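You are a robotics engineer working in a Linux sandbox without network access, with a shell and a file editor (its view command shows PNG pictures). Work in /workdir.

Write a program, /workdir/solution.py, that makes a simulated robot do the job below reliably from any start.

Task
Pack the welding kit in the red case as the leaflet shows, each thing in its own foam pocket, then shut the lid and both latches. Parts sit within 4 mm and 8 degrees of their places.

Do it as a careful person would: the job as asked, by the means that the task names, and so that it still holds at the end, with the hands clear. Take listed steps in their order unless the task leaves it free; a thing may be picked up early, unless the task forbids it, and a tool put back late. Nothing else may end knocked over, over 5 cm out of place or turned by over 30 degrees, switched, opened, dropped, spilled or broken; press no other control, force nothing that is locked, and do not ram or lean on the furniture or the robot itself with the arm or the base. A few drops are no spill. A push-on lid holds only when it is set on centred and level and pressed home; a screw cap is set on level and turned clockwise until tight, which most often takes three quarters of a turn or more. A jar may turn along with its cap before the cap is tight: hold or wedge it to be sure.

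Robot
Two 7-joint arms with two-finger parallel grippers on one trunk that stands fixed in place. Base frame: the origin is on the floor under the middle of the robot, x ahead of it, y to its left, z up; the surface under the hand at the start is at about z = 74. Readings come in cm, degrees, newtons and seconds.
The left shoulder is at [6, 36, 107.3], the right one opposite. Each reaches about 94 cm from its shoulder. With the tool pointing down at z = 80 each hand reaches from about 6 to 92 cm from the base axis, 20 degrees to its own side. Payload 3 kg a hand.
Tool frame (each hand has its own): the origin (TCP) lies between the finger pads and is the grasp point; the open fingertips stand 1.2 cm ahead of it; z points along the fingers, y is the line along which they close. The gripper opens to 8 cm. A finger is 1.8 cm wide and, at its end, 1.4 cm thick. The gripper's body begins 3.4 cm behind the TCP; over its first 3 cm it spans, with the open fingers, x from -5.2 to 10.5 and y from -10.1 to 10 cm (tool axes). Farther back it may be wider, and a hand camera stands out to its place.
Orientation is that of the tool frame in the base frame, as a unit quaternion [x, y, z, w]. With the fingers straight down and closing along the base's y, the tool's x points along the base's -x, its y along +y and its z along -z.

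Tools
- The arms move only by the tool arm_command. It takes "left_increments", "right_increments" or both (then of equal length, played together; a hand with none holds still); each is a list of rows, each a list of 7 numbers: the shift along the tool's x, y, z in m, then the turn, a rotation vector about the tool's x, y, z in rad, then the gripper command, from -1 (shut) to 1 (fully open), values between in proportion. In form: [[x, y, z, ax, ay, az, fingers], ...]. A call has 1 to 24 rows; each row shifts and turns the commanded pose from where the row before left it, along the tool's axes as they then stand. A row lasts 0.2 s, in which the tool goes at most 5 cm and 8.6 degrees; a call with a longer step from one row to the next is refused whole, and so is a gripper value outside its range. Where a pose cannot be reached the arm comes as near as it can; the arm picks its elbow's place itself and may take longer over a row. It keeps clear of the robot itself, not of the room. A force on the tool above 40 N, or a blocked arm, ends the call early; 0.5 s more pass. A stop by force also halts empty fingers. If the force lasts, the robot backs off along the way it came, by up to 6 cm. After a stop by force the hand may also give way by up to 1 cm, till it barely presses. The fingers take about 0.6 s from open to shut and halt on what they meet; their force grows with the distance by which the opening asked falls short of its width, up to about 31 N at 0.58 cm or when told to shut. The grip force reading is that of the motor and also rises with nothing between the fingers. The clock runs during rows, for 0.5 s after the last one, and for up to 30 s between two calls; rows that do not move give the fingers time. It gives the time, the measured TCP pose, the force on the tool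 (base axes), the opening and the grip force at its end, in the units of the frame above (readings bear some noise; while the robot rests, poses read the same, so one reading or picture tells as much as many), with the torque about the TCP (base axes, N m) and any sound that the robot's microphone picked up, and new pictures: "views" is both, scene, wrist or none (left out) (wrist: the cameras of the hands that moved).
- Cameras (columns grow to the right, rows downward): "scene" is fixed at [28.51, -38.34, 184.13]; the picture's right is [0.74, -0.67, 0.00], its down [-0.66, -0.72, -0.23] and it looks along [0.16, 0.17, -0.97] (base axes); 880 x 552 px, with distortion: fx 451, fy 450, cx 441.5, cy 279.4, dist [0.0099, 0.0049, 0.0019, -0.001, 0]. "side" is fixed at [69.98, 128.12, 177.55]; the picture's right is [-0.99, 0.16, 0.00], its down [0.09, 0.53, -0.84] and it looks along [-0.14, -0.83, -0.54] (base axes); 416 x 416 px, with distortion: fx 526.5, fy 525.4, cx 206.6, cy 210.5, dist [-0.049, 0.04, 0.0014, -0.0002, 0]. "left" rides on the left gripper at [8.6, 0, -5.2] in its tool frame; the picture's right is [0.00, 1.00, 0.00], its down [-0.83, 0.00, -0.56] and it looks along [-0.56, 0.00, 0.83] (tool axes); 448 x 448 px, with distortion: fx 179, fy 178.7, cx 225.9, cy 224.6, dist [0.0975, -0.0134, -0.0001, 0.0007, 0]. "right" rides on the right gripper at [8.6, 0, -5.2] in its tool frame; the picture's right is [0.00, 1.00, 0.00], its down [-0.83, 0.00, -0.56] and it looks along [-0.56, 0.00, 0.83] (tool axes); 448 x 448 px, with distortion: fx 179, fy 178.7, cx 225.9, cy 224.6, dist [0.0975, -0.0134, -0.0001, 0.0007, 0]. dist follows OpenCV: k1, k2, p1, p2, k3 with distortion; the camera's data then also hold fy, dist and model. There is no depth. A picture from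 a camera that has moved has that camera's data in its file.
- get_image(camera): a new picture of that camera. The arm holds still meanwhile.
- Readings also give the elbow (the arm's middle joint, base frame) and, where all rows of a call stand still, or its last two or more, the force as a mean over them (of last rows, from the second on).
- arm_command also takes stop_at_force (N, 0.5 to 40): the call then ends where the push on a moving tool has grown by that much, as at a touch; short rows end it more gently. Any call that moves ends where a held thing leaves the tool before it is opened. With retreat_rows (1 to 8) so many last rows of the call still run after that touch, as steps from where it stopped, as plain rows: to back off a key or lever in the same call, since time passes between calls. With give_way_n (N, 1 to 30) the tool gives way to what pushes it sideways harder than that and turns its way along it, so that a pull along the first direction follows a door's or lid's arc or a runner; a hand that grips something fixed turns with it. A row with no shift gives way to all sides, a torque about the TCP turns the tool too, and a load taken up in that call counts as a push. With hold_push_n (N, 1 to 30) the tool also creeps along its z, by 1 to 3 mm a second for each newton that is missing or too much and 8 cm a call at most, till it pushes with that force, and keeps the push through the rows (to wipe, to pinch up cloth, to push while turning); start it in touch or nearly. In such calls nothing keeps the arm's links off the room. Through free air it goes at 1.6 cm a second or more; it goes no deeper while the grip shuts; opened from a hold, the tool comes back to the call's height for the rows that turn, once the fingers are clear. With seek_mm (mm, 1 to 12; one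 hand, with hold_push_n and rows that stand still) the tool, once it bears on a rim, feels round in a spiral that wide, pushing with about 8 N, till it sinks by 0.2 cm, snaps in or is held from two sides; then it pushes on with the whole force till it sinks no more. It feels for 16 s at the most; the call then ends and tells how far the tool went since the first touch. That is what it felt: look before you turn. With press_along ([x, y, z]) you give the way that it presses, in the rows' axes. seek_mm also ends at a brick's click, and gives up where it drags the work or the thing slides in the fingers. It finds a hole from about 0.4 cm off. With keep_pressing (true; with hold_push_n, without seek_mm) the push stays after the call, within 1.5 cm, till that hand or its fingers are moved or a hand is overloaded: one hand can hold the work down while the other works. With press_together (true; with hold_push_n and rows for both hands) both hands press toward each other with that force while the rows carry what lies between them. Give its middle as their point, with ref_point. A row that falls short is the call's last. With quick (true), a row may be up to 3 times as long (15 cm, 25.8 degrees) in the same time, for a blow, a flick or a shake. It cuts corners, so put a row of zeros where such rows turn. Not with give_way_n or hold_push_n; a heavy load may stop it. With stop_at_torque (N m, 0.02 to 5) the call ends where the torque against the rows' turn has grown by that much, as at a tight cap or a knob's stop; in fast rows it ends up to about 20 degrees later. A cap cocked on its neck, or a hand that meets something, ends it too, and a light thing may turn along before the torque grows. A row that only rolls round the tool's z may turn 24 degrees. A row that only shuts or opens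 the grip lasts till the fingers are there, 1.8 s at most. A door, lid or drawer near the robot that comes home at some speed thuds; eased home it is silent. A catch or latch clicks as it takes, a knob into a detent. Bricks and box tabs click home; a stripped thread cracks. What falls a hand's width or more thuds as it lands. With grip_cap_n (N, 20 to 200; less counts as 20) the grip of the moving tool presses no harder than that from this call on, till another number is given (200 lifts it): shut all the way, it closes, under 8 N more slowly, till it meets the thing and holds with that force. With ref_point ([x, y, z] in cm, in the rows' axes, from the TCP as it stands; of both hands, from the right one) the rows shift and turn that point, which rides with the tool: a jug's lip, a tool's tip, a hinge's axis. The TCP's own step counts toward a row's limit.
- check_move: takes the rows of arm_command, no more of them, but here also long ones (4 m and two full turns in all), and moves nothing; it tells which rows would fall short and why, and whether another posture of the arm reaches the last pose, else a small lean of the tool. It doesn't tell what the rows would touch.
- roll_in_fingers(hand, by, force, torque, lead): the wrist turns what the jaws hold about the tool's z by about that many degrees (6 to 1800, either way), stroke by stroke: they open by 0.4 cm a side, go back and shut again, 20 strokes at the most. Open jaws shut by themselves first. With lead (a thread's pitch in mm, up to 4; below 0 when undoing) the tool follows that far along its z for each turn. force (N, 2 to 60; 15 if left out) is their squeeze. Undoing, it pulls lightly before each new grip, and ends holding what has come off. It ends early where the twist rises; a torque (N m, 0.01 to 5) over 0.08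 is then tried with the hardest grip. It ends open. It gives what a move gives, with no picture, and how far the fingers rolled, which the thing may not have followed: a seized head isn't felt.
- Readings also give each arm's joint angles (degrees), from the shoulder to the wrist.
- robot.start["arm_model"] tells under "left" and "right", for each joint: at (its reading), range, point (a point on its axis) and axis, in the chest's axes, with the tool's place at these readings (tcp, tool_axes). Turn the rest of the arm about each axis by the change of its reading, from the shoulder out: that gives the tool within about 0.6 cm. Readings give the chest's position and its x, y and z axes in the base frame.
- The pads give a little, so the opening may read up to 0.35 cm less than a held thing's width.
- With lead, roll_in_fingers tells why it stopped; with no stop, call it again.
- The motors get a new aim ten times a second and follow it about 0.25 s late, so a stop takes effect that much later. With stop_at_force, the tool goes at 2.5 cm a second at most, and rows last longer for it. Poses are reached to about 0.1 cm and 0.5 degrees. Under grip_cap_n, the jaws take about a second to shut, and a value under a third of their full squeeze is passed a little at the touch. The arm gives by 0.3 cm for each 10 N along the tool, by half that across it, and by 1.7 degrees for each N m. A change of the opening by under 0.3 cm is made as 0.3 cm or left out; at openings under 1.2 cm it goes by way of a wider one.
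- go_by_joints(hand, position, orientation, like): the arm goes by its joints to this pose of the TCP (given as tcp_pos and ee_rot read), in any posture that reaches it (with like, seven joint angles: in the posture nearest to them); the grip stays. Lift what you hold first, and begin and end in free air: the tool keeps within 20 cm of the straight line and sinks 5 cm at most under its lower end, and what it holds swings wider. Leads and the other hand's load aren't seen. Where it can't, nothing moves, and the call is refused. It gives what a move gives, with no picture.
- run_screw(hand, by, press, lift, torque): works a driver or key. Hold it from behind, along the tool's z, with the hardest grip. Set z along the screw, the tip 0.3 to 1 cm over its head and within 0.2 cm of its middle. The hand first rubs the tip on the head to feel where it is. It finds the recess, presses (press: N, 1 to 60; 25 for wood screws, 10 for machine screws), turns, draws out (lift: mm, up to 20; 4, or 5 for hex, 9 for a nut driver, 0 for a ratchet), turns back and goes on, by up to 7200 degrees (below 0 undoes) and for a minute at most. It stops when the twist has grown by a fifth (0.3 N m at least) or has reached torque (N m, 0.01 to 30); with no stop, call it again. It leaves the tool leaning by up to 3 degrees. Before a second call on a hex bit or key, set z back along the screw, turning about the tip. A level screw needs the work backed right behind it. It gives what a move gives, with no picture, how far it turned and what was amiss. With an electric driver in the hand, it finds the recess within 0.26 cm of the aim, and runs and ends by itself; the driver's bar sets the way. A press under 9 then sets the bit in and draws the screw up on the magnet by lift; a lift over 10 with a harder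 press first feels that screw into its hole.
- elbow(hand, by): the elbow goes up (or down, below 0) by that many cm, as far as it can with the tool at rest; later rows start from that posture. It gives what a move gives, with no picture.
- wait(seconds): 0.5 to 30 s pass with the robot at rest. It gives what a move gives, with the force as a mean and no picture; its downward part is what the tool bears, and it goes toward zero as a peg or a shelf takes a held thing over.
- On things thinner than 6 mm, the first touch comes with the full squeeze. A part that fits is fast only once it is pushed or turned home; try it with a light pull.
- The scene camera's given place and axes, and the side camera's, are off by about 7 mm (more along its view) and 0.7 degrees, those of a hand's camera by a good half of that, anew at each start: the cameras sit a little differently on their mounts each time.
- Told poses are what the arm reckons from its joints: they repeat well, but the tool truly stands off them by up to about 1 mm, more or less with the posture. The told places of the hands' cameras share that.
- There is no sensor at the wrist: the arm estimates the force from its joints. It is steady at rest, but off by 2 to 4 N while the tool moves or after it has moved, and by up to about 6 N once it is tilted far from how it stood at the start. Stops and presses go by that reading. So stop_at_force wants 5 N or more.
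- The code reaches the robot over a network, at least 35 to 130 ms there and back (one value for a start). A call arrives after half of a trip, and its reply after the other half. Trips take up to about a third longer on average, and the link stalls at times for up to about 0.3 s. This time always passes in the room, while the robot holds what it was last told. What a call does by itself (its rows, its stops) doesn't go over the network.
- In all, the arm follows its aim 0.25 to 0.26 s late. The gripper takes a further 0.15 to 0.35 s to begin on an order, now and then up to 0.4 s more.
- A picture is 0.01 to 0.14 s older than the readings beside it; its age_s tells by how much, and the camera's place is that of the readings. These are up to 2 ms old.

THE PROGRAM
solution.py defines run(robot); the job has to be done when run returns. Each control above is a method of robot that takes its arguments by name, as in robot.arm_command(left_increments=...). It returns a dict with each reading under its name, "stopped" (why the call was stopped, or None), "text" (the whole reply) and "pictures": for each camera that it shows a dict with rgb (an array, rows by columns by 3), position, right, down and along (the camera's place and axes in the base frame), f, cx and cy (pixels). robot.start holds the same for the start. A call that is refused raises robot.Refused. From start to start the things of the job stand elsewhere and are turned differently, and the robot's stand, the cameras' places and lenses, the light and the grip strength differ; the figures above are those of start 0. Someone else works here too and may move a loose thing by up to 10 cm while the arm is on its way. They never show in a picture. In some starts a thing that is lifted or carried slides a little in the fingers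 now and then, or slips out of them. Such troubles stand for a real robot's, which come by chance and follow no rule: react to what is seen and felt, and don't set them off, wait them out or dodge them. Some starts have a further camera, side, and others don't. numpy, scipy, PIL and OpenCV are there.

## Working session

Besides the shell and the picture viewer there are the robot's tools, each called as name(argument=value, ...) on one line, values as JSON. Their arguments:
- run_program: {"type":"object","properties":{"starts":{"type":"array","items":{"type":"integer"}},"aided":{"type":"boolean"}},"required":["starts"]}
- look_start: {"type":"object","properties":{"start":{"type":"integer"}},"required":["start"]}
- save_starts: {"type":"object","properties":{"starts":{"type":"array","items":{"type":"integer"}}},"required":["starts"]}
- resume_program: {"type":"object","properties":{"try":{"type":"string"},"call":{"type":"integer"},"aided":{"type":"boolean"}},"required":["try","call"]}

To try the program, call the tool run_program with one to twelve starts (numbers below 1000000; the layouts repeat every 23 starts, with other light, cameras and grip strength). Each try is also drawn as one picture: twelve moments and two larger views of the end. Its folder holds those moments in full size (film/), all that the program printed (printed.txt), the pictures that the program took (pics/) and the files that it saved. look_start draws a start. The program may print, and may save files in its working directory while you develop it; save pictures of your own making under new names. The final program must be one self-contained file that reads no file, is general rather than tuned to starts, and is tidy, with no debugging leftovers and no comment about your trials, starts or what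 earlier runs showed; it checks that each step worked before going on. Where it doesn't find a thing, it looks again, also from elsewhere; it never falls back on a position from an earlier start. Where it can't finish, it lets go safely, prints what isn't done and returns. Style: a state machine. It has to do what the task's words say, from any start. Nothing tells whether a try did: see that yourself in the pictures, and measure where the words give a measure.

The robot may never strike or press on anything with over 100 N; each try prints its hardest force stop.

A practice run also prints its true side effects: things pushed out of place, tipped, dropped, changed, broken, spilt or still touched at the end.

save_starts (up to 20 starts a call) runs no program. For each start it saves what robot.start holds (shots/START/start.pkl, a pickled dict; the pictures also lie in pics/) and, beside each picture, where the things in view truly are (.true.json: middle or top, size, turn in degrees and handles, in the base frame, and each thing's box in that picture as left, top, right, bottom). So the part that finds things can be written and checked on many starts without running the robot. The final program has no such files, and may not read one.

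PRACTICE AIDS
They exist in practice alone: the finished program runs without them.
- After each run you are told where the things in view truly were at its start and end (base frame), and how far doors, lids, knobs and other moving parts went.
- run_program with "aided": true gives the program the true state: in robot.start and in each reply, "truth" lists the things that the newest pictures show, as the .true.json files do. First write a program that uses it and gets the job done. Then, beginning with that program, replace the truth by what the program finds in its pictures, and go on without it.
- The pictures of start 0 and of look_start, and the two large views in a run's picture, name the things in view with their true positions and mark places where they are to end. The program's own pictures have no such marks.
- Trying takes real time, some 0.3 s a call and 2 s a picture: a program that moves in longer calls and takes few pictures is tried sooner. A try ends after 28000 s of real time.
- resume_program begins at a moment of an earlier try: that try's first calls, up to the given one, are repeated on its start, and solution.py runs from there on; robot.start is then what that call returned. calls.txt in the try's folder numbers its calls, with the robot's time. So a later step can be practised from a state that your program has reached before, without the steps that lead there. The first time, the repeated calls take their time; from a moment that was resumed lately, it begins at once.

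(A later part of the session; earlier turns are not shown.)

```bash
cd /workdir && cat src/g_job.py
```

```text
# ---------------------------------------------------------------------------- the job

class State(Enum):
    FIND_CASE = auto()
    CALIBRATE = auto()
    SURVEY = auto()
    CHOOSE = auto()
    SEARCH = auto()
    TRACE = auto()
    INSPECT = auto()
    PULL = auto()
    PICK = auto()
    SET_DOWN = auto()
    INSERT = auto()
    CHECK = auto()
    PRESS = auto()
    REVIEW = auto()
    SHUT = auto()
    LATCH = auto()
    RECOVER = auto()
    FINISH = auto()


class Job:
    """The state machine. Each state is the method of its name, which gives the next state."""

    BENCH_POINTS = [(-17, -34), (-2, -33), (14, -33), (29, -35), (-18, -14), (-18, 6),
                    (-17, 27), (-16, 45), (-1, 46), (0, 28), (14, 28), (16, 43), (31, 37)]
    POINTS_BEHIND_LID = [(24, -16), (24, 0), (24, 16)]
    PECKS = [(0, 0, 0), *0.1 * circle(6), *0.2 * circle(8)]
    PATIENCE = {State.CHOOSE: 40, State.SEARCH: 6, State.TRACE: 12, State.RECOVER: 10, State.PRESS: 6, State.SHUT: 4, State.LATCH: 7}

    def __init__(self, robot):
        self.robot = robot
        self.arms = [Arm(robot, "right"), Arm(robot, "left")]
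        self.scene = self.planner = None
        self.hold = self.plan = None
        self.doubtful = None
        self.lost = None
        self.unlatched = list(LATCHES)
        self.resume = State.FIND_CASE
        self.visits = Counter()
        self.most_packed = 0

    def run(self):
        state = State.FIND_CASE
        while state is not State.FINISH and self.visits[state] < self.PATIENCE.get(state, 30):
            note(self, state)
            self.visits[state] += 1
            try:
                state = getattr(self, state.name.lower())()
            except (Setback, self.robot.Refused) as setback:
                print(f"{state.name}: {setback}")
                state = State.RECOVER
        self.finish()

    @property
    def pocket(self):
        return self.scene.empty_pockets()[0]

    # Moves and looks that several states share

    def go(self, arm, goal):
        """Takes an arm to a pose by a clear way. The other one is parked unless it holds the lid."""
        other = self.planner.other(arm)
        if not (self.hold and self.hold.arm is other):
            self.park(other)
        for pose, angles in self.planner.route(arm, goal):
            arm.swing(pose, angles)

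    def park(self, arm):
        if apart(arm.aim, arm.parking)[0] > 1:
            for pose, angles in self.planner.route(arm, arm.parking):
                arm.swing(pose, angles)

    def free_arms(self):
        return [arm for arm in self.arms if not arm.load and not (self.hold and self.hold.arm is arm)]

    def look_at(self, arms, target, far, **wishes):
        arm, pose = self.planner.viewpoint(arms, target, far, self.hold, **wishes)
        self.go(arm, pose)
        if arm.opening < FULL_OPENING:
            arm.grip(FULL_OPENING)
        return arm.look()

    def scan(self, points, far=21, **wishes):
        """Looks at as many of these points of the bench as can be seen, for the things that are missing."""
        views = []
        for point in points:
            try:
                views.append(self.look_at(self.free_arms(), carry(self.scene.bench, (*point, -FOAM_HEIGHT)),
                                          far, **wishes))
            except NoWay as reason:
                note(self, "no look", point, reason)
        self.scene.detect(views)

    def scan_behind_lid(self, kinds, far=20, oblique=15):
        for hold in filter(None, self.planner.holds(self.hold)):
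            if any(self.scene.missing(kind) for kind in kinds):
                self.set_lid(hold)
                self.scan(self.POINTS_BEHIND_LID, far, oblique=oblique)

    def update_case(self, view, solids=()):
        before = self.scene.case
        found = self.scene.follow_case(view, solids)
        note(self, "case", found or Fit(before), before)
        if not found:
            raise Setback("the foam does not show where it was")

    def take_lid(self, hold):
        """Pinches a latch of the lid by its edges."""
        arm, scene = hold.arm, self.scene
        if scene.lid == LID_OPEN:
            self.update_case(self.look_at([arm], carry(scene.case, (-3, hold.latch / 2, 0)), 18))
        else:
            self.park(arm)
        pinch = hold.pose(scene.case, scene.lid, scene.folds[hold.latch])
        arm.grip(5.5)
        self.go(arm, pinch @ shift(z=-4))
        arm.move(pinch, stop_at_force=10)
        arm.grip(0, 20)
        self.hold = hold
        self.swing_lid(scene.lid)

    def swing_lid(self, angle):
        hold, scene = self.hold, self.scene
        stages = hold.swing(scene.lid, angle, scene.folds[hold.latch])
        poses = [hold.pose(scene.case, *stage) for stage in stages]
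        hold.arm.travel(*poses, step=1.5)
        scene.lid, scene.folds[hold.latch] = stages[nearest(poses, hold.arm.pose)]
        hold.arm.check_arrival()
        if not hold.firm:
            raise Setback("the latch is not between the fingers")

    def leave_lid(self):
        """Lets go of the latch. On the open lid, its flap is then stood up again."""
        hold, scene, self.hold = self.hold, self.scene, None
        hold.arm.grip(5.5)
        hold.arm.move(hold.arm.aim @ shift(z=-5))
        if scene.lid == LID_OPEN:
            hold.arm.grip(0)
            hold.arm.move(*hold.unfolding(scene.case), step=0.7, stop_at_force=12)
            scene.folds[hold.latch] = hold.UPRIGHT

    def set_lid(self, hold):
        """Has the lid held low in the given way, or stand open."""
        if not self.hold and self.scene.lid < LID_OPEN:
            self.take_lid(self.planner.shutting_hold())
        if self.hold and self.hold != hold:
            self.park(self.planner.other(self.hold.arm))
            self.swing_lid(LID_OPEN - 1)
            self.scene.lid = LID_OPEN
            self.leave_lid()
        if hold and not self.hold:
            self.take_lid(hold)
            self.swing_lid(hold.low)

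    def look_round(self, arms, target, stations):
        """Looks at a point from as many of these stations (distance, yaw, obliqueness) as can be taken."""
        views = []
        for far, yaw, oblique in stations:
            with suppress(NoWay, self.robot.Refused):
                views.append(self.look_at(arms, target, far, facing=tool((0, 0, 0), yaw), oblique=oblique))
        return views

    def lose(self, part):
        """Forgets a part that is not as it was thought to be, so that it is traced."""
        self.scene.forget(part)
        self.lost = part
        return State.CHOOSE

    def approach(self):
        """Brings the fingers over the chosen part and fits it once more. Tells whether it is still there."""
        arm, part = self.plan.arm, self.plan.part
        arm.grip(self.plan.opening)
        self.go(arm, self.plan.grasp.way(part.pose)[2])
        views, part.views = [view for view in part.views if view.arm is arm], ()
        if part.fallen:
            return True
        views.append(arm.look())
        found = self.scene.fit_part(views, part, (4, 2.5, 1.5, 1.5))
        note(self, "hover", found, part.pose, part.kind)
        last = self.scene.fit_part(views[-1:], Part(part.kind, found.pose), (1.5,), part)
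        note(self, "last", last, found.pose, part.kind)
        if last.count > 15 and last.agreement < 0.35 or apart(found.pose, part.pose)[0] > 0.6:
            return False
        part.pose = found.pose
        return True

    def fit_load(self, arm, view, doubt, reaches=(5, 3, 2, 1.5)):
        """Fits the frame of the load in the tool's. The doubt's axes are level, with y across the fingers."""
        axes = spin(z=heading(arm.pose @ spin(z=90)) - 90)
        found = fit([view], arm.load.kind.edges, arm.pose @ arm.load.pose, doubt, reaches, axes=axes)
        note(self, "load", found, arm.pose @ arm.load.pose, arm.load.kind, axes)
        return replace(found, pose=inverse(arm.pose) @ found.pose)

    def has_slid(self, arm, view):
        """Notices whether the load has slid in the fingers, and how it sits now."""
        load = arm.load
        now = self.fit_load(arm, view, (0.01,) * 6, (1.5,))
        if now.agreement < load.agreement - 0.15:
            slid = self.fit_load(arm, view, (0.1, 0.02, 0.4, 0.2, 6, 1), (16, 10, 6, 3, 2, 1.5))
            if slid.agreement > now.agreement + 0.15:
                load.pose, load.agreement = slid.pose, slid.agreement
                return True
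        return False

    def sits_well(self, pocket, views):
        """Whether the views show a packed part down in its pocket."""
        seat = self.scene.case @ self.scene.packed[pocket]
        found = self.scene.fit_packed(views, pocket)
        note(self, "check", found, seat, pocket.kind)
        return found.agreement > 0.55 and found.pose[2, 3] - seat[2, 3] < 0.25 and slant(found.pose) < 4

    # The states

    def find_case(self):
        for arm in self.arms:
            arm.move(shift(z=max(0.0, 122 - arm.aim[2, 3])) @ arm.aim, arm.parking, step=4)
        arm = self.arms[0]
        for at in ((40, -18, 120), (48, -28, 122), (36, -5, 118)):
            arm.move(tool(at) @ spin(y=10), step=4)
            view = arm.look()
            scene = Scene(spot_case(view))
            found = scene.fit_case([view], (5, 4, 3, 2, 1.5))
            note(self, "spot", found, scene.case)
            if found.agreement > 0.6:
                self.scene = Scene(level(found.pose, FOAM_TOP))
                self.planner = Planner(self.scene, self.arms)
                arm.make_way(found.pose[1, 3])
                return State.CALIBRATE
        raise Setback("the case is not in sight")

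    def calibrate(self):
        """Learns from the foam's pockets how each hand's camera sits on its mount."""
        self.resume = State.CALIBRATE
        for arm, y in zip(self.arms, (-4, 3)):
            views = []
            for station in ((30, 0, 10), (21, 80, 10), (16, 0, 34), (15, 0, 0), (20, -80, 10), (15, -80, 34)):
                views += self.look_round([arm], carry(self.scene.case, (-3, y, 0)), [station])
                found = self.scene.fit_case(views, (8, 6, 4, 3, 2, 1.5), arm)
                self.scene.case = found.pose
            note(self, "calibrate", found, self.scene.case)
            if len(views) < 4 or found.agreement < 0.7:
                raise Setback(f"the {arm.side} camera's pictures do not agree")
        self.scene.bench = level(self.scene.case, FOAM_TOP)
        return State.SURVEY

    def survey(self):
        self.resume = State.SURVEY
        self.set_lid(None)
        self.scan(self.BENCH_POINTS)
        if self.scene.missing(BOLT):
            self.scan(np.add(self.BENCH_POINTS, (3, -4)), 18)
        self.resume = State.CHOOSE
        self.scan_behind_lid(KIT)
        return State.CHOOSE

    def choose(self):
        """Plans how to get a part for the leaflet's next pocket, if need be by first moving a neighbour away."""
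        scene, planner = self.scene, self.planner
        if self.lost:
            return State.TRACE
        if not scene.empty_pockets():
            return State.REVIEW
        kind = self.pocket.kind
        parts = sorted((part for part in scene.loose if part.kind is kind), key=lambda part: (
            not part.views, not part.staged, scene.behind_lid(part)))
        first = [part for part in scene.loose if part.fallen] + [part for part in parts if not part.fallen]
        plans = itertools.chain((planner.pick(part, self.pocket, self.hold) for part in first),
                                (planner.clear_up(part, self.hold) for part in parts if not scene.missing(kind)))
        self.plan = self.hold and planner.fetch(self.hold) or next(filter(None, plans), None)
        if self.plan:
            self.set_lid(self.plan.hold)
            if not self.plan.part.views:
                return State.INSPECT
            return State.PICK if self.plan.pull is None else State.PULL
        if scene.missing(kind):
            return State.SEARCH
        scene.loose.remove(parts[0])
        self.lost = parts[0]
        raise Setback(f"the {kind.name} cannot be reached")

    def search(self):
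        """Looks for the next part behind the lid and all over the bench. If it was seen before, it may have fallen over."""
        scene, kind, turn = self.scene, self.pocket.kind, self.visits[State.SEARCH]
        seen = [part for part in scene.mistakes if part.kind is kind]
        if turn % 3 == 0:
            scene.mistakes.clear()
        if self.hold:
            self.scan_behind_lid([kind], 16, 10 * (turn % 4))
        if scene.missing(kind):
            self.set_lid(None)
            self.scan(self.BENCH_POINTS + self.planner.chance.uniform(-4, 4, 2), 18, oblique=10 * (turn % 3))
            self.scan_behind_lid([kind], 16, 10 * (turn % 4))
        if scene.missing(kind) and seen:
            self.lost = replace(seen[-turn % len(seen)], staged=True)
        return State.CHOOSE

    def trace(self):
        """Looks all round the place where a part went missing. It may have been moved, or lie in any way."""
        scene, kind, place = self.scene, self.lost.kind, self.lost.middle * (1, 1, 0) + (0, 0, BENCH_HEIGHT + 3)
        views = self.look_round(self.free_arms(), place, ((22, 0, 0), (17, 0, 34), (17, 90, 30), (17, 180, 30), (17, -90, 30)))
        handled = self.lost.staged or self.lost.fallen
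        if kind is WELDER or not handled:
            scene.detect(views)
        best, best_views = Fit(self.lost.pose), views
        for guess in scene.suspects(views, kind, place) if handled and len(views) > 1 and scene.missing(kind) > 0 else ():
            middle, far = carry(guess.pose, kind.middle), 10 + 0.8 * kind.radius
            near = views[1:] + self.look_round([views[-1].arm], middle, ((far, -40, 10), (far, 50, 30), (far, 170, 30)))
            found = max(scene.find_tumbled(near, kind, middle, 1.5) + [scene.fit_tumbled(near, kind, guess.pose)], key=Fit.merit)
            note(self, "guess", guess, frame(place), kind)
            note(self, "traced", found, frame(place), kind)
            if found.merit() > best.merit():
                best, best_views = found, near
            if best.agreement > 0.5 and best.count > 200:
                break
        if best.agreement > 0.44 and best.count > 100:
            scene.take_in(Part(kind, scene.settle(best_views, kind, best.pose), best_views))
        self.lost = None
        return State.CHOOSE

    def inspect(self):
        """Looks at the chosen part from near by, to see that it is there and is what it seemed."""
        arm, part, views = self.plan.arm, self.plan.part, []
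        for oblique in () if part.fallen else (0, 30):
            views.append(self.look_at([arm], carry(part.pose, (*part.kind.grips[0].at[:2], part.kind.height / 2)),
                                      10 + 0.8 * part.kind.radius, facing=part.pose @ self.plan.grasp.before,
                                      oblique=oblique))
            kind, found = self.scene.identify(views[-1], part)
            note(self, "inspect", found, part.pose, kind)
            if found.agreement > 0.45:
                break
        else:
            return self.lose(part)
        same = kind is part.kind and apart(found.pose, part.pose)[0] < 0.3
        self.scene.confirm(part, kind, found.pose, views[-1:])
        return State.PICK if same and self.plan.direct else State.CHOOSE

    def pull(self):
        """Draws a part out of a tight place by pressing on it."""
        arm, part = self.plan.arm, self.plan.part
        if not self.approach():
            return State.INSPECT
        at, lifted, hover = self.plan.grasp.way(part.pose)
        arm.move(hover, lifted, step=0.5, stop_at_force=8)
        arm.move(at, step=0.1)
        arm.travel(shift(*self.plan.pull) @ at, step=0.3, stop_at_force=15)
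        part.pose = shift(*(arm.pose - at)[:2, 3]) @ part.pose
        arm.move(*self.plan.grasp.way(part.pose)[1:], step=0.5)
        return State.CHOOSE

    def pick(self):
        arm, part, grasp = self.plan.arm, self.plan.part, self.plan.grasp
        if not self.approach():
            return State.INSPECT
        at, lifted, hover = grasp.way(part.pose)
        arm.move(hover, lifted, at, step=0.5, stop_at_force=8)
        in_tool = inverse(arm.pose) @ at @ inverse(grasp.after)
        arm.grip(0)
        if not grasp.width - 0.45 < arm.width < grasp.span + 0.25:
            closed = arm.width
            arm.grip(self.plan.opening)
            arm.move(lifted, hover, step=1)
            raise Setback(f"the fingers closed to {closed} cm on the {part.kind.name}")
        self.scene.loose.remove(part)
        arm.load = Load(part.kind, shift(y=-(in_tool @ grasp.after)[1, 3]) @ in_tool, arm.width)
        turn = 0.1 if not part.kind.repeat else 2 if grasp.plain else 8
        found = self.fit_load(arm, arm.look(), (0.02 if grasp.plain else 0.3, 0.1, 0.05, 0.3, 0.1, turn))
        arm.load.pose, arm.load.agreement = found.pose, found.agreement
        arm.move(lifted, hover, step=1)
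        return State.INSERT if self.plan.direct else State.SET_DOWN

    def set_down(self):
        """Puts the part on a free spot of the bench, from which it can be packed."""
        arm = self.plan.arm
        load = arm.load
        spot = self.planner.resting_place(arm, load, arm.pose, self.hold)
        if spot is None and self.hold:
            self.set_lid(None)
            spot = self.planner.resting_place(arm, load, arm.pose)
        if spot is None:
            spot = self.planner.any_place(arm)
        at, lifted, hover = held(load).way(spot)
        self.go(arm, hover)
        if self.has_slid(arm, arm.look()):
            return State.SET_DOWN
        if not arm.travel(lifted, step=0.4, stop_at_force=8):
            arm.travel(shift(z=-0.2) @ at, step=0.05, stop_at_force=5)
        note(self, "set", arm, at)
        part = Part(load.kind, load.kind.settled(spot), staged=True)
        self.scene.loose.append(part)
        arm.release(0.8)
        arm.move(shift(z=0.5) @ arm.aim, hover, step=1)
        return self.lose(part) if part.fallen else State.CHOOSE

    def insert(self):
        """Lowers the part into its pocket. If it meets the foam, it looks again and then feels round."""
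        arm, scene, pocket = self.plan.arm, self.scene, self.pocket
        load, depth = arm.load, pocket.kind.depth
        cost, seat = self.planner.insertions(arm, [held(load)], pocket, 0)[0]
        if np.isinf(cost):
            return State.SET_DOWN
        low, high = seat[2, 3], depth + Planner.PLACE_HOVER

        def over(height, aside=(0, 0, 0)):
            return shift(*aside[:2], height - low) @ scene.case @ pocket.pose @ seat @ inverse(load.pose)

        self.go(arm, over(high))
        for pecks in (self.PECKS[:1], self.PECKS):
            view = arm.look()
            if self.has_slid(arm, view):
                return State.INSERT
            self.update_case(view, moved(arm.pose @ load.pose, load.kind.solids))
            arm.move(over(high), over(depth + 0.4), step=1, stop_at_force=10)
            for aside in pecks:
                arm.move(over(depth + 0.25, aside), step=0.3)
                stopped = arm.travel(over(low or -0.2, aside), step=0.08, stop_at_force=6)
                note(self, "down", arm, over(0), stopped, low)
                if arm.pose[2, 3] - over(0)[2, 3] < max(low + 0.12, depth - 0.5):
                    arm.release(Planner.RELEASE)
                    scene.packed[pocket] = pocket.pose @ spin(z=heading(seat))
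                    self.doubtful = pocket
                    arm.move(shift(z=high - low) @ arm.aim, step=1)
                    return State.CHECK
                arm.move(over(depth + 0.25, aside), step=0.3)
            arm.move(over(high), step=1)
        print(f"INSERT: the {pocket.kind.name} does not go in")
        return State.SET_DOWN

    def check(self):
        pocket, arm = self.doubtful, self.plan.arm
        if not (self.sits_well(pocket, [arm.look()]) or self.sits_well(pocket, [self.look_at(
                [arm], carry(self.scene.case @ pocket.pose, (0, 0, 2)), 11 + 0.8 * pocket.kind.radius, oblique=20)])):
            return State.PRESS
        return self.accept()

    def accept(self):
        self.doubtful = None
        if len(self.scene.packed) > self.most_packed:
            self.most_packed = len(self.scene.packed)
            self.visits.clear()
            self.planner.whim = 0.0
        return State.CHOOSE

    def press(self):
        """Presses a doubtful part down and feels how high it stands. If that is wrong, it is to be packed anew."""
        scene, pocket = self.scene, self.doubtful
        if pocket.kind is WELDER:
            return self.accept()
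        arm, on_top, opening = self.planner.touch(pocket)
        arm.grip(opening)
        self.go(arm, shift(z=4) @ on_top)
        arm.travel(shift(z=2) @ on_top, step=0.5, stop_at_force=6)
        arm.travel(shift(z=-0.6) @ on_top, step=0.08, stop_at_force=8)
        proud = arm.pose[2, 3] - on_top[2, 3]
        note(self, "proud", proud)
        arm.move(shift(z=4) @ on_top, step=1)
        if -0.4 < proud < 0.3:
            return self.accept()
        self.lost, self.doubtful = Part(pocket.kind, scene.case @ scene.packed.pop(pocket), staged=True), None
        return State.CHOOSE

    def review(self):
        """Makes sure that everything is still in its pocket."""
        self.set_lid(None)
        views = [self.look_at(self.arms, carry(self.scene.case, (-1, y, 0)), 19, oblique=10) for y in (11, 0, -11)]
        self.update_case(views[1])
        for pocket in POCKETS:
            if not self.sits_well(pocket, views) and pocket not in self.visits:
                self.visits[pocket] += 1
                self.doubtful = pocket
                return State.PRESS
        return State.SHUT

    def shut(self):
        hold, scene = self.planner.shutting_hold(), self.scene
        self.take_lid(hold)
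        self.swing_lid(6)
        hold.arm.travel(hold.pose(scene.case, 1.5), step=0.15, stop_at_force=8)
        gap = hold.arm.pose[2, 3] - hold.pose(scene.case, 2)[2, 3]
        note(self, "gap", gap)
        if gap > 1.0:
            raise Setback("the lid does not go all the way down")
        scene.lid = 0
        self.resume = State.LATCH
        self.leave_lid()
        return State.LATCH

    def latch(self):
        """Folds a latch down with the shut fingertips until it clicks."""
        self.unlatched.reverse()
        arm, arc = self.planner.latch_push(self.unlatched[-1])
        arm.grip(0)
        self.go(arm, arc[0])
        arm.sounds = ""
        if not arm.travel(*arc, step=0.4, stop_at_force=20):
            further = 0.2 if "click" in arm.sounds else 0.5 + 0.15 * self.visits[State.LATCH]
            arm.travel(shift(*self.scene.case[:3, 0] * further) @ arc[-1], step=0.1, stop_at_force=10)
        clicked = "click" in arm.sounds
        arm.move(*arc[nearest(arc, arm.aim)::-1], step=1)
        if clicked:
            self.unlatched.pop()
        return State.LATCH if self.unlatched else State.FINISH

    def recover(self):
        """Takes stock of what the hands hold, backs them off, and looks again at the case and its lid."""
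        if not self.planner:
            return self.resume
        scene = self.scene
        self.planner.whim += 1.0
        for arm in self.arms:
            if arm.load and not arm.holds_load:
                self.lost, arm.load = Part(arm.load.kind, arm.pose @ arm.load.pose, staged=True), None
            if not (self.hold and self.hold.arm is arm):
                arm.travel(self.planner.retreat(arm), step=0.5, stop_at_force=10)
        if self.hold and not self.hold.firm:
            self.leave_lid()
        elif self.hold and abs(scene.lid - self.hold.low) > 1:
            self.park(self.planner.other(self.hold.arm))
            self.swing_lid(self.hold.low or 20)
        if any(arm.load for arm in self.arms):
            return State.SET_DOWN
        if not self.hold and self.resume is State.CHOOSE:
            view = self.look_at(self.arms, carry(scene.case, (-2, 0, 0)), 28, oblique=15)
            scene.lid = 0 if scene.shows_lid_shut(view) else LID_OPEN
            if scene.lid:
                self.update_case(view)
        return State.PRESS if self.doubtful else self.resume

    def finish(self):
        """Lets go of whatever is held, takes the hands away and says what is not done."""
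        steps = [lambda: any(arm.load for arm in self.arms) and self.set_down(),
                 lambda: [arm.lay_down() for arm in self.arms if arm.load],
                 lambda: self.hold and self.set_lid(None),
                 lambda: self.hold and self.leave_lid()]
        for step in steps + [lambda arm=arm: self.park(arm) for arm in self.arms if self.planner]:
            try:
                step()
            except (Setback, self.robot.Refused) as setback:
                print(f"FINISH: {setback}")
        undone = [f"pack the {pocket.kind.name}" for pocket in (self.scene.empty_pockets() if self.scene else POCKETS)]
        undone += ["shut the lid"] * (self.resume is not State.LATCH) + ["close a latch"] * len(self.unlatched)
        print("Not done: " + ", ".join(undone) if undone else "The kit is packed, the lid shut and both latches closed.")


def run(robot):
    Job(robot).run()
```

```bash
cd /workdir && cat src/e_scene.py src/d_arm.py
```

```text
# ---------------------------------------------------------------------------- what is known

def has_fallen(pose):
    """Whether a part in this frame does anything but stand on the bench."""
    return bool(pose[2, 2] < 0.999 or pose[2, 3] > BENCH_HEIGHT + 0.3)


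@dataclass(eq=False)
class Part:
    """A thing that lies loose, the views in which it was last seen from near by, and whether a hand left it there."""
    kind: Kind
    pose: np.ndarray
    views: tuple = ()
    staged: bool = False

    @property
    def solids(self):
        return moved(self.pose, self.kind.solids)

    @property
    def middle(self):
        return carry(self.pose, self.kind.middle)

    @property
    def fallen(self):
        return has_fallen(self.pose)


class Scene:
    """The case with its lid, the furniture round it, and the things that are loose or packed."""

    def __init__(self, case):
        self.case = self.bench = case
        self.lid = LID_OPEN
        self.folds = dict.fromkeys(LATCHES, 0.0)
        self.loose = []
        self.packed = {}
        self.mistakes = []

    def fixtures(self, lid=None, flaps=LATCHES):
        lid = moved(lid_frame(self.lid if lid is None else lid),
                    LID + [FLAP.moved(flap_frame(latch, self.folds[latch])) for latch in flaps])
        return moved(self.bench, [BENCH] + FURNITURE) + moved(self.case, [FOAM] + TRAY + lid)

    def things(self, without=None):
        """The loose and the packed things, leaving out one part or pocket."""
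        packed = [moved(self.case @ pose, pocket.kind.solids) for pocket, pose in self.packed.items() if pocket is not without]
        return sum([part.solids for part in self.loose if part is not without] + packed, [])

    def behind_lid(self, part):
        x, y, _ = carry(inverse(self.case), part.pose[:3, 3])
        return bool(x > 12 and abs(y) < 16)

    def on_bench(self, pose, margin=2.6):
        x, y, _ = carry(inverse(self.bench), pose[:3, 3])
        return -21.6 + margin < x < 47.6 - margin and y > -45.7 + margin

    def hazard(self, points):
        """How bad it would be if a part fell from each of these points."""
        x, y, z = np.moveaxis(carry(inverse(self.bench), points), -1, 0)
        below = points * (1, 1, 0) + (0, 0, BENCH_HEIGHT + 1.5)
        return (4 * (distance(moved(self.case, [FOAM]), below) < 2) + 20 * ((x < -19) | (y < -43)) + 0.5 * np.maximum(z - 5, 0)
                + 2 * sum(distance(part.solids, below) < 2.5 for part in self.loose))

    def empty_pockets(self):
        return [pocket for pocket in POCKETS if pocket not in self.packed]

    def missing(self, kind):
        """How many parts of a kind are neither packed nor found."""
        wanted = sum(pocket.kind is kind for pocket in self.empty_pockets()) if kind.pockets else 1
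        return wanted - sum(part.kind is kind for part in self.loose)

    def forget(self, part):
        self.loose.remove(part)
        self.mistakes.append(part)

    def confirm(self, part, kind, pose, views):
        """Takes over what a near look has shown. Another part that was taken for this one is forgotten."""
        part.kind, part.pose, part.views = kind, pose, views
        if self.missing(kind) < 0:
            others = [other for other in self.loose if other.kind is kind and other is not part]
            self.loose.remove(others[0] if others else part)

    def fit_case(self, views, reaches, arm=None, solids=()):
        """Fits the case's frame to the mouths of the empty pockets, and with it the mount of an arm's camera."""
        mouths = joined([pocket.edges for pocket in self.empty_pockets()])
        doubt = (1, 1, 0.003, 0.02, 0.02, 2) if arm else (1, 1, 0.08, 0.08, 0.08, 2)
        return fit(views, lambda eye: mouths, level(self.case, FOAM_TOP), doubt, reaches,
                   moved(self.case, TRAY) + list(solids) + self.things(), arm=arm)

    def fit_full_case(self, views, reaches, solids=()):
        """Fits the case's frame to the parts that are packed."""
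        def edges(eye):
            return joined([carry_edges(pose, pocket.kind.edges(carry(inverse(pose), eye)))
                           for pocket, pose in self.packed.items()])

        return fit(views, edges, level(self.case, FOAM_TOP), (1, 1, 0.003, 0.02, 0.02, 2), reaches,
                   moved(self.case, TRAY + [SUNK_FOAM]) + list(solids))

    def follow_case(self, view, solids=()):
        """Fits the case's frame anew, near where it was or else where its rim shows. Gives the fit if it is good."""
        known = self.case
        ways = [(self.fit_case, 0.6)] * bool(self.empty_pockets()) + [(self.fit_full_case, 0.45)] * bool(self.packed)
        for moved_far in (False, True):
            self.case = spot_case(view) if moved_far else known
            for (way, bar), reaches in itertools.product(ways, ((3, 2, 1.5, 1.5), (9, 6, 4, 3, 2, 1.5))):
                found = way([view], reaches, solids=solids)
                if found.agreement > bar + 0.1 * moved_far and found.count > 35:
                    self.case = found.pose
                    return found
        self.case = known
        return None

    def shows_lid_shut(self, view):
        points = plane_points(self.case, np.arange(-9, 10), np.arange(-16, 17), 4.8)
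        return redness(view.sample(view.project(points)))[view.sees(points)].mean() > 0.5

    def fit_packed(self, views, pocket):
        return fit(views, pocket.kind.edges, self.case @ self.packed[pocket], (0.05, 0.05, 0.3, 2, 2, 1), (5, 3, 2, 1.5),
                   self.things(pocket) + moved(self.case, TRAY + [SUNK_FOAM]))

    def identify(self, view, part):
        """The kind that fits a part best, of those that it may be taken for, and its fit."""
        pose, fits = part.pose, {}
        if part.kind is MARKER:
            other_way, cap = pose @ shift(y=-3.2) @ spin(z=180), np.linspace((0, 2.3, 1.2), (0, 4.5, 1.2), 6)
            solids = self.fixtures()[1:] + self.things(part)
            if view.light(carry(other_way, cap), solids) < 0.8 * view.light(carry(pose, cap), solids):
                pose = other_way
        for kind in CUPS + NOSES if part.kind in CUPS + NOSES else [part.kind]:
            turns = (0, 90, 180, 270) if kind is TAPE else (0,)
            fits[kind] = max((self.fit_part([view], Part(kind, pose @ spin(z=turn)), (6, 4, 2.5, 1.5), part, 0.8)
                              for turn in turns), key=lambda found: found.agreement)
        return max(fits.items(), key=lambda item: item[1].agreement + 0.05 * (item[0] is part.kind))

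    def fit_part(self, views, part, reaches, without=None, search=0.0):
        """Fits a part that stands on the bench, after a search that far round its supposed place."""
        kind, pose = part.kind, part.pose
        doubt = (0.5, 0.5, 0.05 if len(views) > 1 else 0.01, 0.05, 0.05, 8 if kind.repeat else 0.01)
        views = [view for view in views if np.linalg.norm(view.eye - pose[:3, 3]) < 30 + kind.radius]
        solids = self.fixtures()[1:] + self.things(without or part)
        if search:
            pose, score = max((slide(views, kind.edges, spun, search, solids)
                               for spun in [turned(pose, (0, 0, yaw)) for yaw in ((0, -7, 7) if kind.repeat else (0,))]),
                              key=lambda result: result[1])
            if score < 0.12:
                return Fit(pose)
        return fit(views, kind.edges, pose, doubt, (12, 9, *reaches) if kind is WELDER else reaches, solids)

    def supports(self):
        """What a part may have fallen on. The foam is left low, as a part may have sunk into a pocket."""
        return [solid for solid in self.fixtures() if solid.colour != "foam"] + self.things() + moved(self.case, [POCKET_FLOOR])

    def fit_tumbled(self, views, kind, pose, doubt=(0.4, 0.4, 0.4, 8, 8, 8)):
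        """Fits a part that may lie in any way."""
        solids = [solid for solid in self.supports()[1:] if solid.distance(pose[:3, 3]) < 12]
        centred = fit(views, lambda eye: carry_edges(shift(*-kind.middle), kind.edges(eye + kind.middle, True)),
                      pose @ shift(*kind.middle), doubt, np.geomspace(min(1.5 * kind.size, 9), 1.5, 4), solids)
        return replace(centred, pose=centred.pose @ shift(*-kind.middle))

    def find_tumbled(self, views, kind, place, reach):
        """The fits of a part that lies in any way, about so near to a place."""
        solids, tried, fits = self.supports(), [], []
        for pose in EdgeGrid(views, kind, place, reach).guesses(solids):
            near = [other for other in tried if np.linalg.norm((other - pose) @ (*kind.middle, 1)) < 1.2]
            angles = [apart(other, pose)[1] if kind.repeat else np.linalg.norm(turn_between(other[:3, 2], pose[:3, 2]))
                      for other in near]
            if len(near) < 36 / reach and min(angles, default=180) > 13 and distance(solids, carry(pose, kind.shell)).min() > -0.8:
                tried.append(pose)
                fits.append(self.fit_tumbled(views, kind, pose))
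            if len(tried) > 5 * reach + 10:
                break
        return [found for found in fits if -0.4 < distance(solids, carry(found.pose, kind.shell)).min() < 1.8
                and distance(moved(self.case, KEEPERS), carry(found.pose, kind.middle)) > 0.9]

    def suspects(self, views, kind, place):
        """The likeliest fits of a part that has fallen at a place, then those farther round it."""
        def off(found):
            return np.hypot(*(carry(found.pose, kind.middle) - place)[:2])

        for tiles in ([(0, 0, 0)], [*12 * circle(4), *17 * circle(8)[1::2]]):
            fits = [found for tile in tiles for found in self.find_tumbled(views, kind, place + tile, 6)]
            fits = sorted((found for found in fits if found.agreement > 0.35), key=lambda found: found.merit(0.2 + 0.012 * off(found)))
            for _ in range(3):
                if fits:
                    yield fits[-1]
                    fits = [found for found in fits if np.linalg.norm((found.pose - fits[-1].pose) @ (*kind.middle, 1)) > 2]

    def settle(self, views, kind, pose):
        """The frame of a fallen part, set right onto the bench if it rests there alone."""
        if kind is MARKER:
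            pose = pose @ frame(kind.middle, (0, bearing(pose[2, [2, 0]]), 0)) @ shift(*-kind.middle)
        rest = kind.settled(pose)
        alone = distance(self.supports()[1:], carry(rest, kind.shell)).min() > 0.2
        if abs((rest - pose)[2] @ (*kind.middle, 1)) > 0.4 or apart(rest, pose)[1] > (30 if alone else 5):
            return pose
        return self.fit_tumbled(views, kind, rest, (0.4, 0.4, 0.003, 0.02, 0.02, 8)).pose

    def take_in(self, part):
        """Takes note of a part that was traced. It may happen to sit in an empty pocket as it should."""
        for pocket in self.empty_pockets():
            local, period = inverse(self.case @ pocket.pose) @ part.pose, part.kind.repeat or 1
            seat = spin(z=period * round(heading(local) / period))
            if pocket.kind is part.kind and apart(local, seat)[0] < 0.3 and apart(local, seat)[1] < 5:
                self.packed[pocket] = pocket.pose @ seat
                return
        self.loose.append(part if part.fallen else replace(part, views=(), staged=False))

    def detect(self, views):
        """Looks in the views for the things that are missing, the plainest first."""
        solids = moved(self.bench, FURNITURE) + moved(self.case, TRAY + moved(lid_frame(self.lid), LID))
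        tops = {}
        for group in ([WELDER], [BLOCK], [TAPE], [FOOT], [KEY], [MARKER], [COUPLER], CUPS + NOSES, [BOLT]):
            wanted, finds = sum(self.missing(kind) for kind in group), []
            if not wanted or not views:
                continue
            focus = group[0].focus
            top = tops[focus] = tops.get(focus) or TopView(views, self.bench, focus, solids)
            low = top.points[top.seen] * (1, 1, 0) + (0, 0, BENCH_HEIGHT + 1.5)
            free = top.seen.copy()
            free[top.seen] = distance(moved(self.case, [FOAM]) + self.things(), low) > 0.8
            for kind in group:
                for pose in top.guesses(kind, free, 3 + wanted * (3 if kind is BOLT else 1)):
                    found = self.fit_part(views, Part(kind, pose), (4, 3, 2, 1.5), search=1.8)
                    finds.append((found.agreement * found.count / (found.count + 20), Part(kind, found.pose)))
            settled = []
            for score, part in sorted(finds, key=lambda find: -find[0]):
                mistaken = any(other.kind is part.kind and apart(part.pose, other.pose)[0] < 0.6 for other in self.mistakes)
                taken = any(apart(part.pose, other.pose)[0] < part.kind.radius for other in settled)
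                room = part.kind.skin.clearance(self.fixtures()[1:], part.pose[None], 1)[0]
                fits_there = room > (0.3 if part.kind is BOLT else -0.25) and self.on_bench(part.pose, 0.3)
                if score > 0.4 and fits_there and not mistaken and not taken:
                    settled.append(part)
                    if self.missing(part.kind) > 0:
                        self.loose.append(part)


# ---------------------------------------------------------------------------- the arms

class Setback(Exception):
    """A step did not work out as planned."""


class NoWay(Setback):
    """No move could be planned."""


@dataclass
class Load:
    """A part in the fingers: its frame in the tool's, its width, and how well the camera saw it there."""
    kind: Kind
    pose: np.ndarray
    width: float
    agreement: float = 0.0


class Arm:
    """One arm: its readings, its kinematics with the elbow up, and its moves."""

    BODY = Skin(cloud(PALM + CAMERA_BODY + WRIST, 1.1), 3.5)
    FINGER = Skin(cloud(FINGER, 0.4), 1.2)
    ELBOW_PLAY = np.array([0.5, 0.5, 1, 1, 1, 1.5, 1.5, 1.5, 1.5, 1.5, 1])
    CENTRING = np.array([0, 0, 1.0, 0, 0.15, 0, 0])
    JOINT_MARGINS = np.array([[10, -10], [8, -8], [20, -20], [30, -3], [20, -20], [8, -8], [10, -10]])

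    def __init__(self, robot, side):
        self.robot, self.side = robot, side
        model = robot.start["arm_model"][side]
        chest = frame(robot.start["chest position"])
        chest[:3, :3] = np.transpose(robot.start["chest axes"])
        self.rest_angles = np.array(model["at"], float)
        self.limits = np.array(model["range"], float) + self.JOINT_MARGINS
        self.pivots = carry(chest, model["point"])
        self.axes = unit(np.array(model["axis"]) @ chest[:3, :3].T)
        self.shoulder, self.sense = self.pivots[0], np.sign(self.axes[0, 2])
        self.column = disc(11, -35, 8).moved(frame(self.shoulder))
        self.parking = tool(self.shoulder + (32, 0, 20))
        self.sounds = ""
        self.read(robot.start)
        self.camera = inverse(self.pose) @ camera_frame(robot.start["pictures"][side])
        self.mount = np.eye(4)
        self.load = None
        self.rest_pose = self.aim = self.pose
        self.opening = min(self.width, FULL_OPENING)

    def read(self, reply):
        self.reply = reply
        self.pose = frame(reply[self.side + "_tcp_pos"],
                          Rotation.from_quat(reply[self.side + "_ee_rot"]).as_rotvec(degrees=True))
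        self.width = reply[self.side + "_width"]
        self.force = np.array(reply[self.side + "_contact_force"], float)
        self.angles = np.array(reply[self.side + "_joint angles"], float)
        self.sounds += "".join(line for line in reply["text"].splitlines() if "heard" in line)

    def make_way(self, y):
        """Moves the parking place out on the arm's own side, if it lies within 27 cm of that y."""
        side = np.sign(self.shoulder[1])
        out = max(0.0, 27 - side * (self.shoulder[1] - y))
        self.parking = tool(self.shoulder + (32 - 0.4 * out, side * out, 20))

    @property
    def holds_load(self):
        return self.width > self.load.width - min(0.8, 0.6 * self.load.width)

    # Kinematics

    def chain(self, angles):
        """The joints' points and axes and the tool's pose, for each row of joint angles."""
        motion = np.tile(np.eye(4), (len(angles), 1, 1))
        pivots, axes = [], []
        for pivot, axis, change in zip(self.pivots, self.axes, np.radians(angles - self.rest_angles).T):
            pivots.append(motion[:, :3, :3] @ pivot + motion[:, :3, 3])
            axes.append(motion[:, :3, :3] @ axis)
            step = np.tile(np.eye(4), (len(angles), 1, 1))
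            step[:, :3, :3] = Rotation.from_rotvec(change[:, None] * axis).as_matrix()
            step[:, :3, 3] = pivot - step[:, :3, :3] @ pivot
            motion = motion @ step
        return np.stack(pivots, 1), np.stack(axes, 1), motion @ self.rest_pose

    def slopes(self, angles):
        """The tool's pose, and how each joint shifts it (in units of 30 cm) and turns it."""
        pivots, axes, poses = self.chain(angles)
        return poses, np.concatenate([np.cross(axes, poses[:, None, :3, 3] - pivots) / 30, axes], 2)

    def postures(self, poses):
        """The joint angles for each pose, and whether they are well in range."""
        poses = np.array(poses)
        wrists = poses[:, :3, 3] - 21 * poses[:, :3, 2] - self.shoulder
        yaw = np.degrees(np.arctan2(-poses[:, 0, 1] - poses[:, 1, 0], poses[:, 1, 1] - poses[:, 0, 0]))
        middle = self.limits[6].mean()
        angles = np.tile([0.0, 0, 0, 125, 0, 55, 0], (len(poses), 1))
        angles[:, 0] = self.sense * bearing(wrists.T)
        angles[:, 6] = self.sense * (bearing(wrists.T) - yaw)
        for pull in np.geomspace(0.3, 3e-4, 14):
            reached, slopes = self.slopes(angles)
            twist = Rotation.from_matrix(poses[:, :3, :3] @ reached[:, :3, :3].transpose(0, 2, 1)).as_rotvec()
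            miss = np.c_[(poses - reached)[:, :3, 3] / 30, twist]
            change = np.linalg.solve(slopes @ slopes.transpose(0, 2, 1) + pull * np.diag(self.CENTRING + 0.02),
                                     slopes @ miss[..., None] - pull * (self.CENTRING * np.radians(angles))[..., None])
            angles += np.degrees(np.clip(change[..., 0], -0.5, 0.5))
        angles[:, 6] = middle + (angles[:, 6] - middle + 180) % 360 - 180
        return angles, self.in_range(angles) & (np.abs(miss).max(1) < 0.002)

    def in_range(self, angles, excess=0.0):
        return ((angles >= self.limits[:, 0] - excess) & (angles <= self.limits[:, 1] + excess)).all(1)

    def links(self, angles):
        """Balls that cover the links: their middles for each row of joint angles, and their radii."""
        pivots, axes, _ = self.chain(angles)
        wrist, inward, back = pivots[:, 5], axes[:, 5] * self.sense, unit(pivots[:, 3] - pivots[:, 5])
        back = axes[:, 4] * np.sign((axes[:, 4] * back).sum(1, keepdims=True))
        balls = [(wrist + along * back + aside * inward, radius) for along, aside, radius in (
            (0, 1, 5.5), (0, 7.5, 5.8), (7, 7.5, 5.5), (14, 5, 6.5), (21, 1.5, 7), (29, 0, 7), (36, 0, 7.5))]
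        balls += [(pivots[:, 3] + aside * axes[:, 3], 7.5) for aside in (-5, 5)]
        balls += [(pivots[:, 2], 7.5), ((pivots[:, 2] + pivots[:, 0]) / 2, 7)]
        return np.stack([middle for middle, _ in balls], 1), np.array([radius for _, radius in balls])

    @classmethod
    def hand_room(cls, poses, solids, opening, load=None, enough=1.5):
        """How much room the hand has to spare at each pose; below zero if it touches."""
        aside = np.zeros_like(poses)
        aside[:, :3, 3] = poses[:, :3, 1] * np.reshape(opening, (-1, 1)) / 2
        skins = [(poses, cls.BODY, 0.3), (poses + aside, cls.FINGER, 0), ((poses - aside) @ spin(z=180), cls.FINGER, 0)]
        spare = np.full(len(poses), float(enough))
        for at, skin, pad in skins + ([(poses @ load.pose, load.kind.skin, 0)] if load else []):
            free = spare > -0.5
            spare[free] = np.minimum(spare[free], skin.clearance(solids, at[free], enough + pad) - pad)
        return spare

    def link_room(self, angles, solids):
        middles, radii = self.links(angles)
        return (distance(solids, middles) - radii - self.ELBOW_PLAY).min(1)

    def room_in(self, angles, solids, opening, load=None, enough=1.5):
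        """How much room the whole arm has to spare in each posture."""
        return np.minimum(self.link_room(angles, solids),
                          self.hand_room(self.chain(angles)[2], solids + [self.column], opening, load, enough))

    def room(self, poses, solids, opening, load=None, enough=1.5):
        """How much room the whole arm has to spare at each pose; below zero where it cannot reach."""
        poses = np.reshape(poses, (-1, 4, 4))
        spare = self.hand_room(poses, solids + [self.column], opening, load, enough)
        free = spare > -0.3
        if free.any():
            angles, reachable = self.postures(poses[free])
            spare[free] = np.where(reachable, np.minimum(spare[free], self.link_room(angles, solids)), -1)
        return spare

    def solids(self, pose=None):
        """The arm as an obstacle, where it is or with its tool at a pose."""
        middles, radii = self.links(self.angles[None] if pose is None else self.postures([pose])[0])
        hand = PALM + CAMERA_BODY + WRIST + fingers(self.width)
        hand += moved(self.load.pose, self.load.kind.solids) if self.load else []
        return (moved(self.pose if pose is None else pose, hand) + [self.column]
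                + [disc(r + 1, -r, r).moved(frame(middle)) for middle, r in zip(middles[0], radii)])

    # Moves

    def command(self, rows, **options):
        self.read(self.robot.arm_command(**{self.side + "_increments": rows}, **options))
        return self.reply["stopped"]

    def row(self, step=np.eye(4)):
        return [*map(float, step[:3, 3] / 100), *map(float, np.radians(turn_of(step))),
                float(np.clip(2 * self.opening / FULL_OPENING - 1, -1, 1))]

    def travel(self, *goals, step=2.0, turn=4.0, **options):
        """Goes straight through the poses, in rows of at most step and turn. Tells whether it was stopped."""
        poses = [self.aim]
        for goal in goals:
            start, change = poses[-1], inverse(poses[-1]) @ goal
            count = max(1, int(np.ceil(max(np.divide(apart(start, goal), (step, turn))) - 1e-6)))
            poses += [start @ frame(change[:3, 3] * share, turn_of(change) * share)
                      for share in np.arange(1, count + 1) / count]
        rows = [self.row(inverse(a) @ b) for a, b in zip(poses, poses[1:])]
        for first in range(0, len(rows), 24):
            if self.command(rows[first:first + 24], **options):
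                self.aim = self.pose
                return True
        self.aim = poses[-1]
        return False

    def move(self, *goals, **options):
        """Goes straight through the poses, where nothing should be in the way."""
        self.travel(*goals, **options)
        self.check_arrival()

    def swing(self, pose, angles):
        """Goes by the joints to a pose in a posture. A load is carried along that way slowly."""
        if self.load:
            self.move(*self.chain(np.linspace(self.angles, angles, 5))[2][1:-1], pose, step=1.6, turn=5)
            if np.abs(self.angles - angles).max() < 4:
                return
        self.read(self.robot.go_by_joints(hand=self.side, position=pose[:3, 3].tolist(), like=angles.tolist(),
                                          orientation=Rotation.from_matrix(pose[:3, :3]).as_quat().tolist()))
        self.aim = pose
        self.check_arrival()

    def check_arrival(self):
        far, angle = apart(self.pose, self.aim)
        if self.load and not self.holds_load:
            raise Setback(f"the {self.load.kind.name} has slipped out of the fingers")
        if self.reply["stopped"] or far > 1.0 or angle > 4:
            self.aim = self.pose
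            raise Setback(f"the {self.side} arm did not get through ({self.reply['stopped'] or 'out of reach'})")

    def grip(self, opening, squeeze=200):
        self.opening = float(np.clip(opening, 0, FULL_OPENING))
        self.command([self.row()] * 4, grip_cap_n=squeeze)

    def release(self, gap):
        self.grip(self.load.width + gap + 0.2)
        self.load = None

    def lay_down(self):
        """Lowers the load onto whatever is under it and lets go."""
        self.travel(shift(z=BENCH_HEIGHT - self.aim[2, 3]) @ self.aim, step=0.3, stop_at_force=6)
        self.release(0.8)
        self.move(shift(z=5) @ self.aim, step=1)

    def look(self):
        self.command([self.row()], views="wrist")
        return View(self.reply["pictures"][self.side], self)
```

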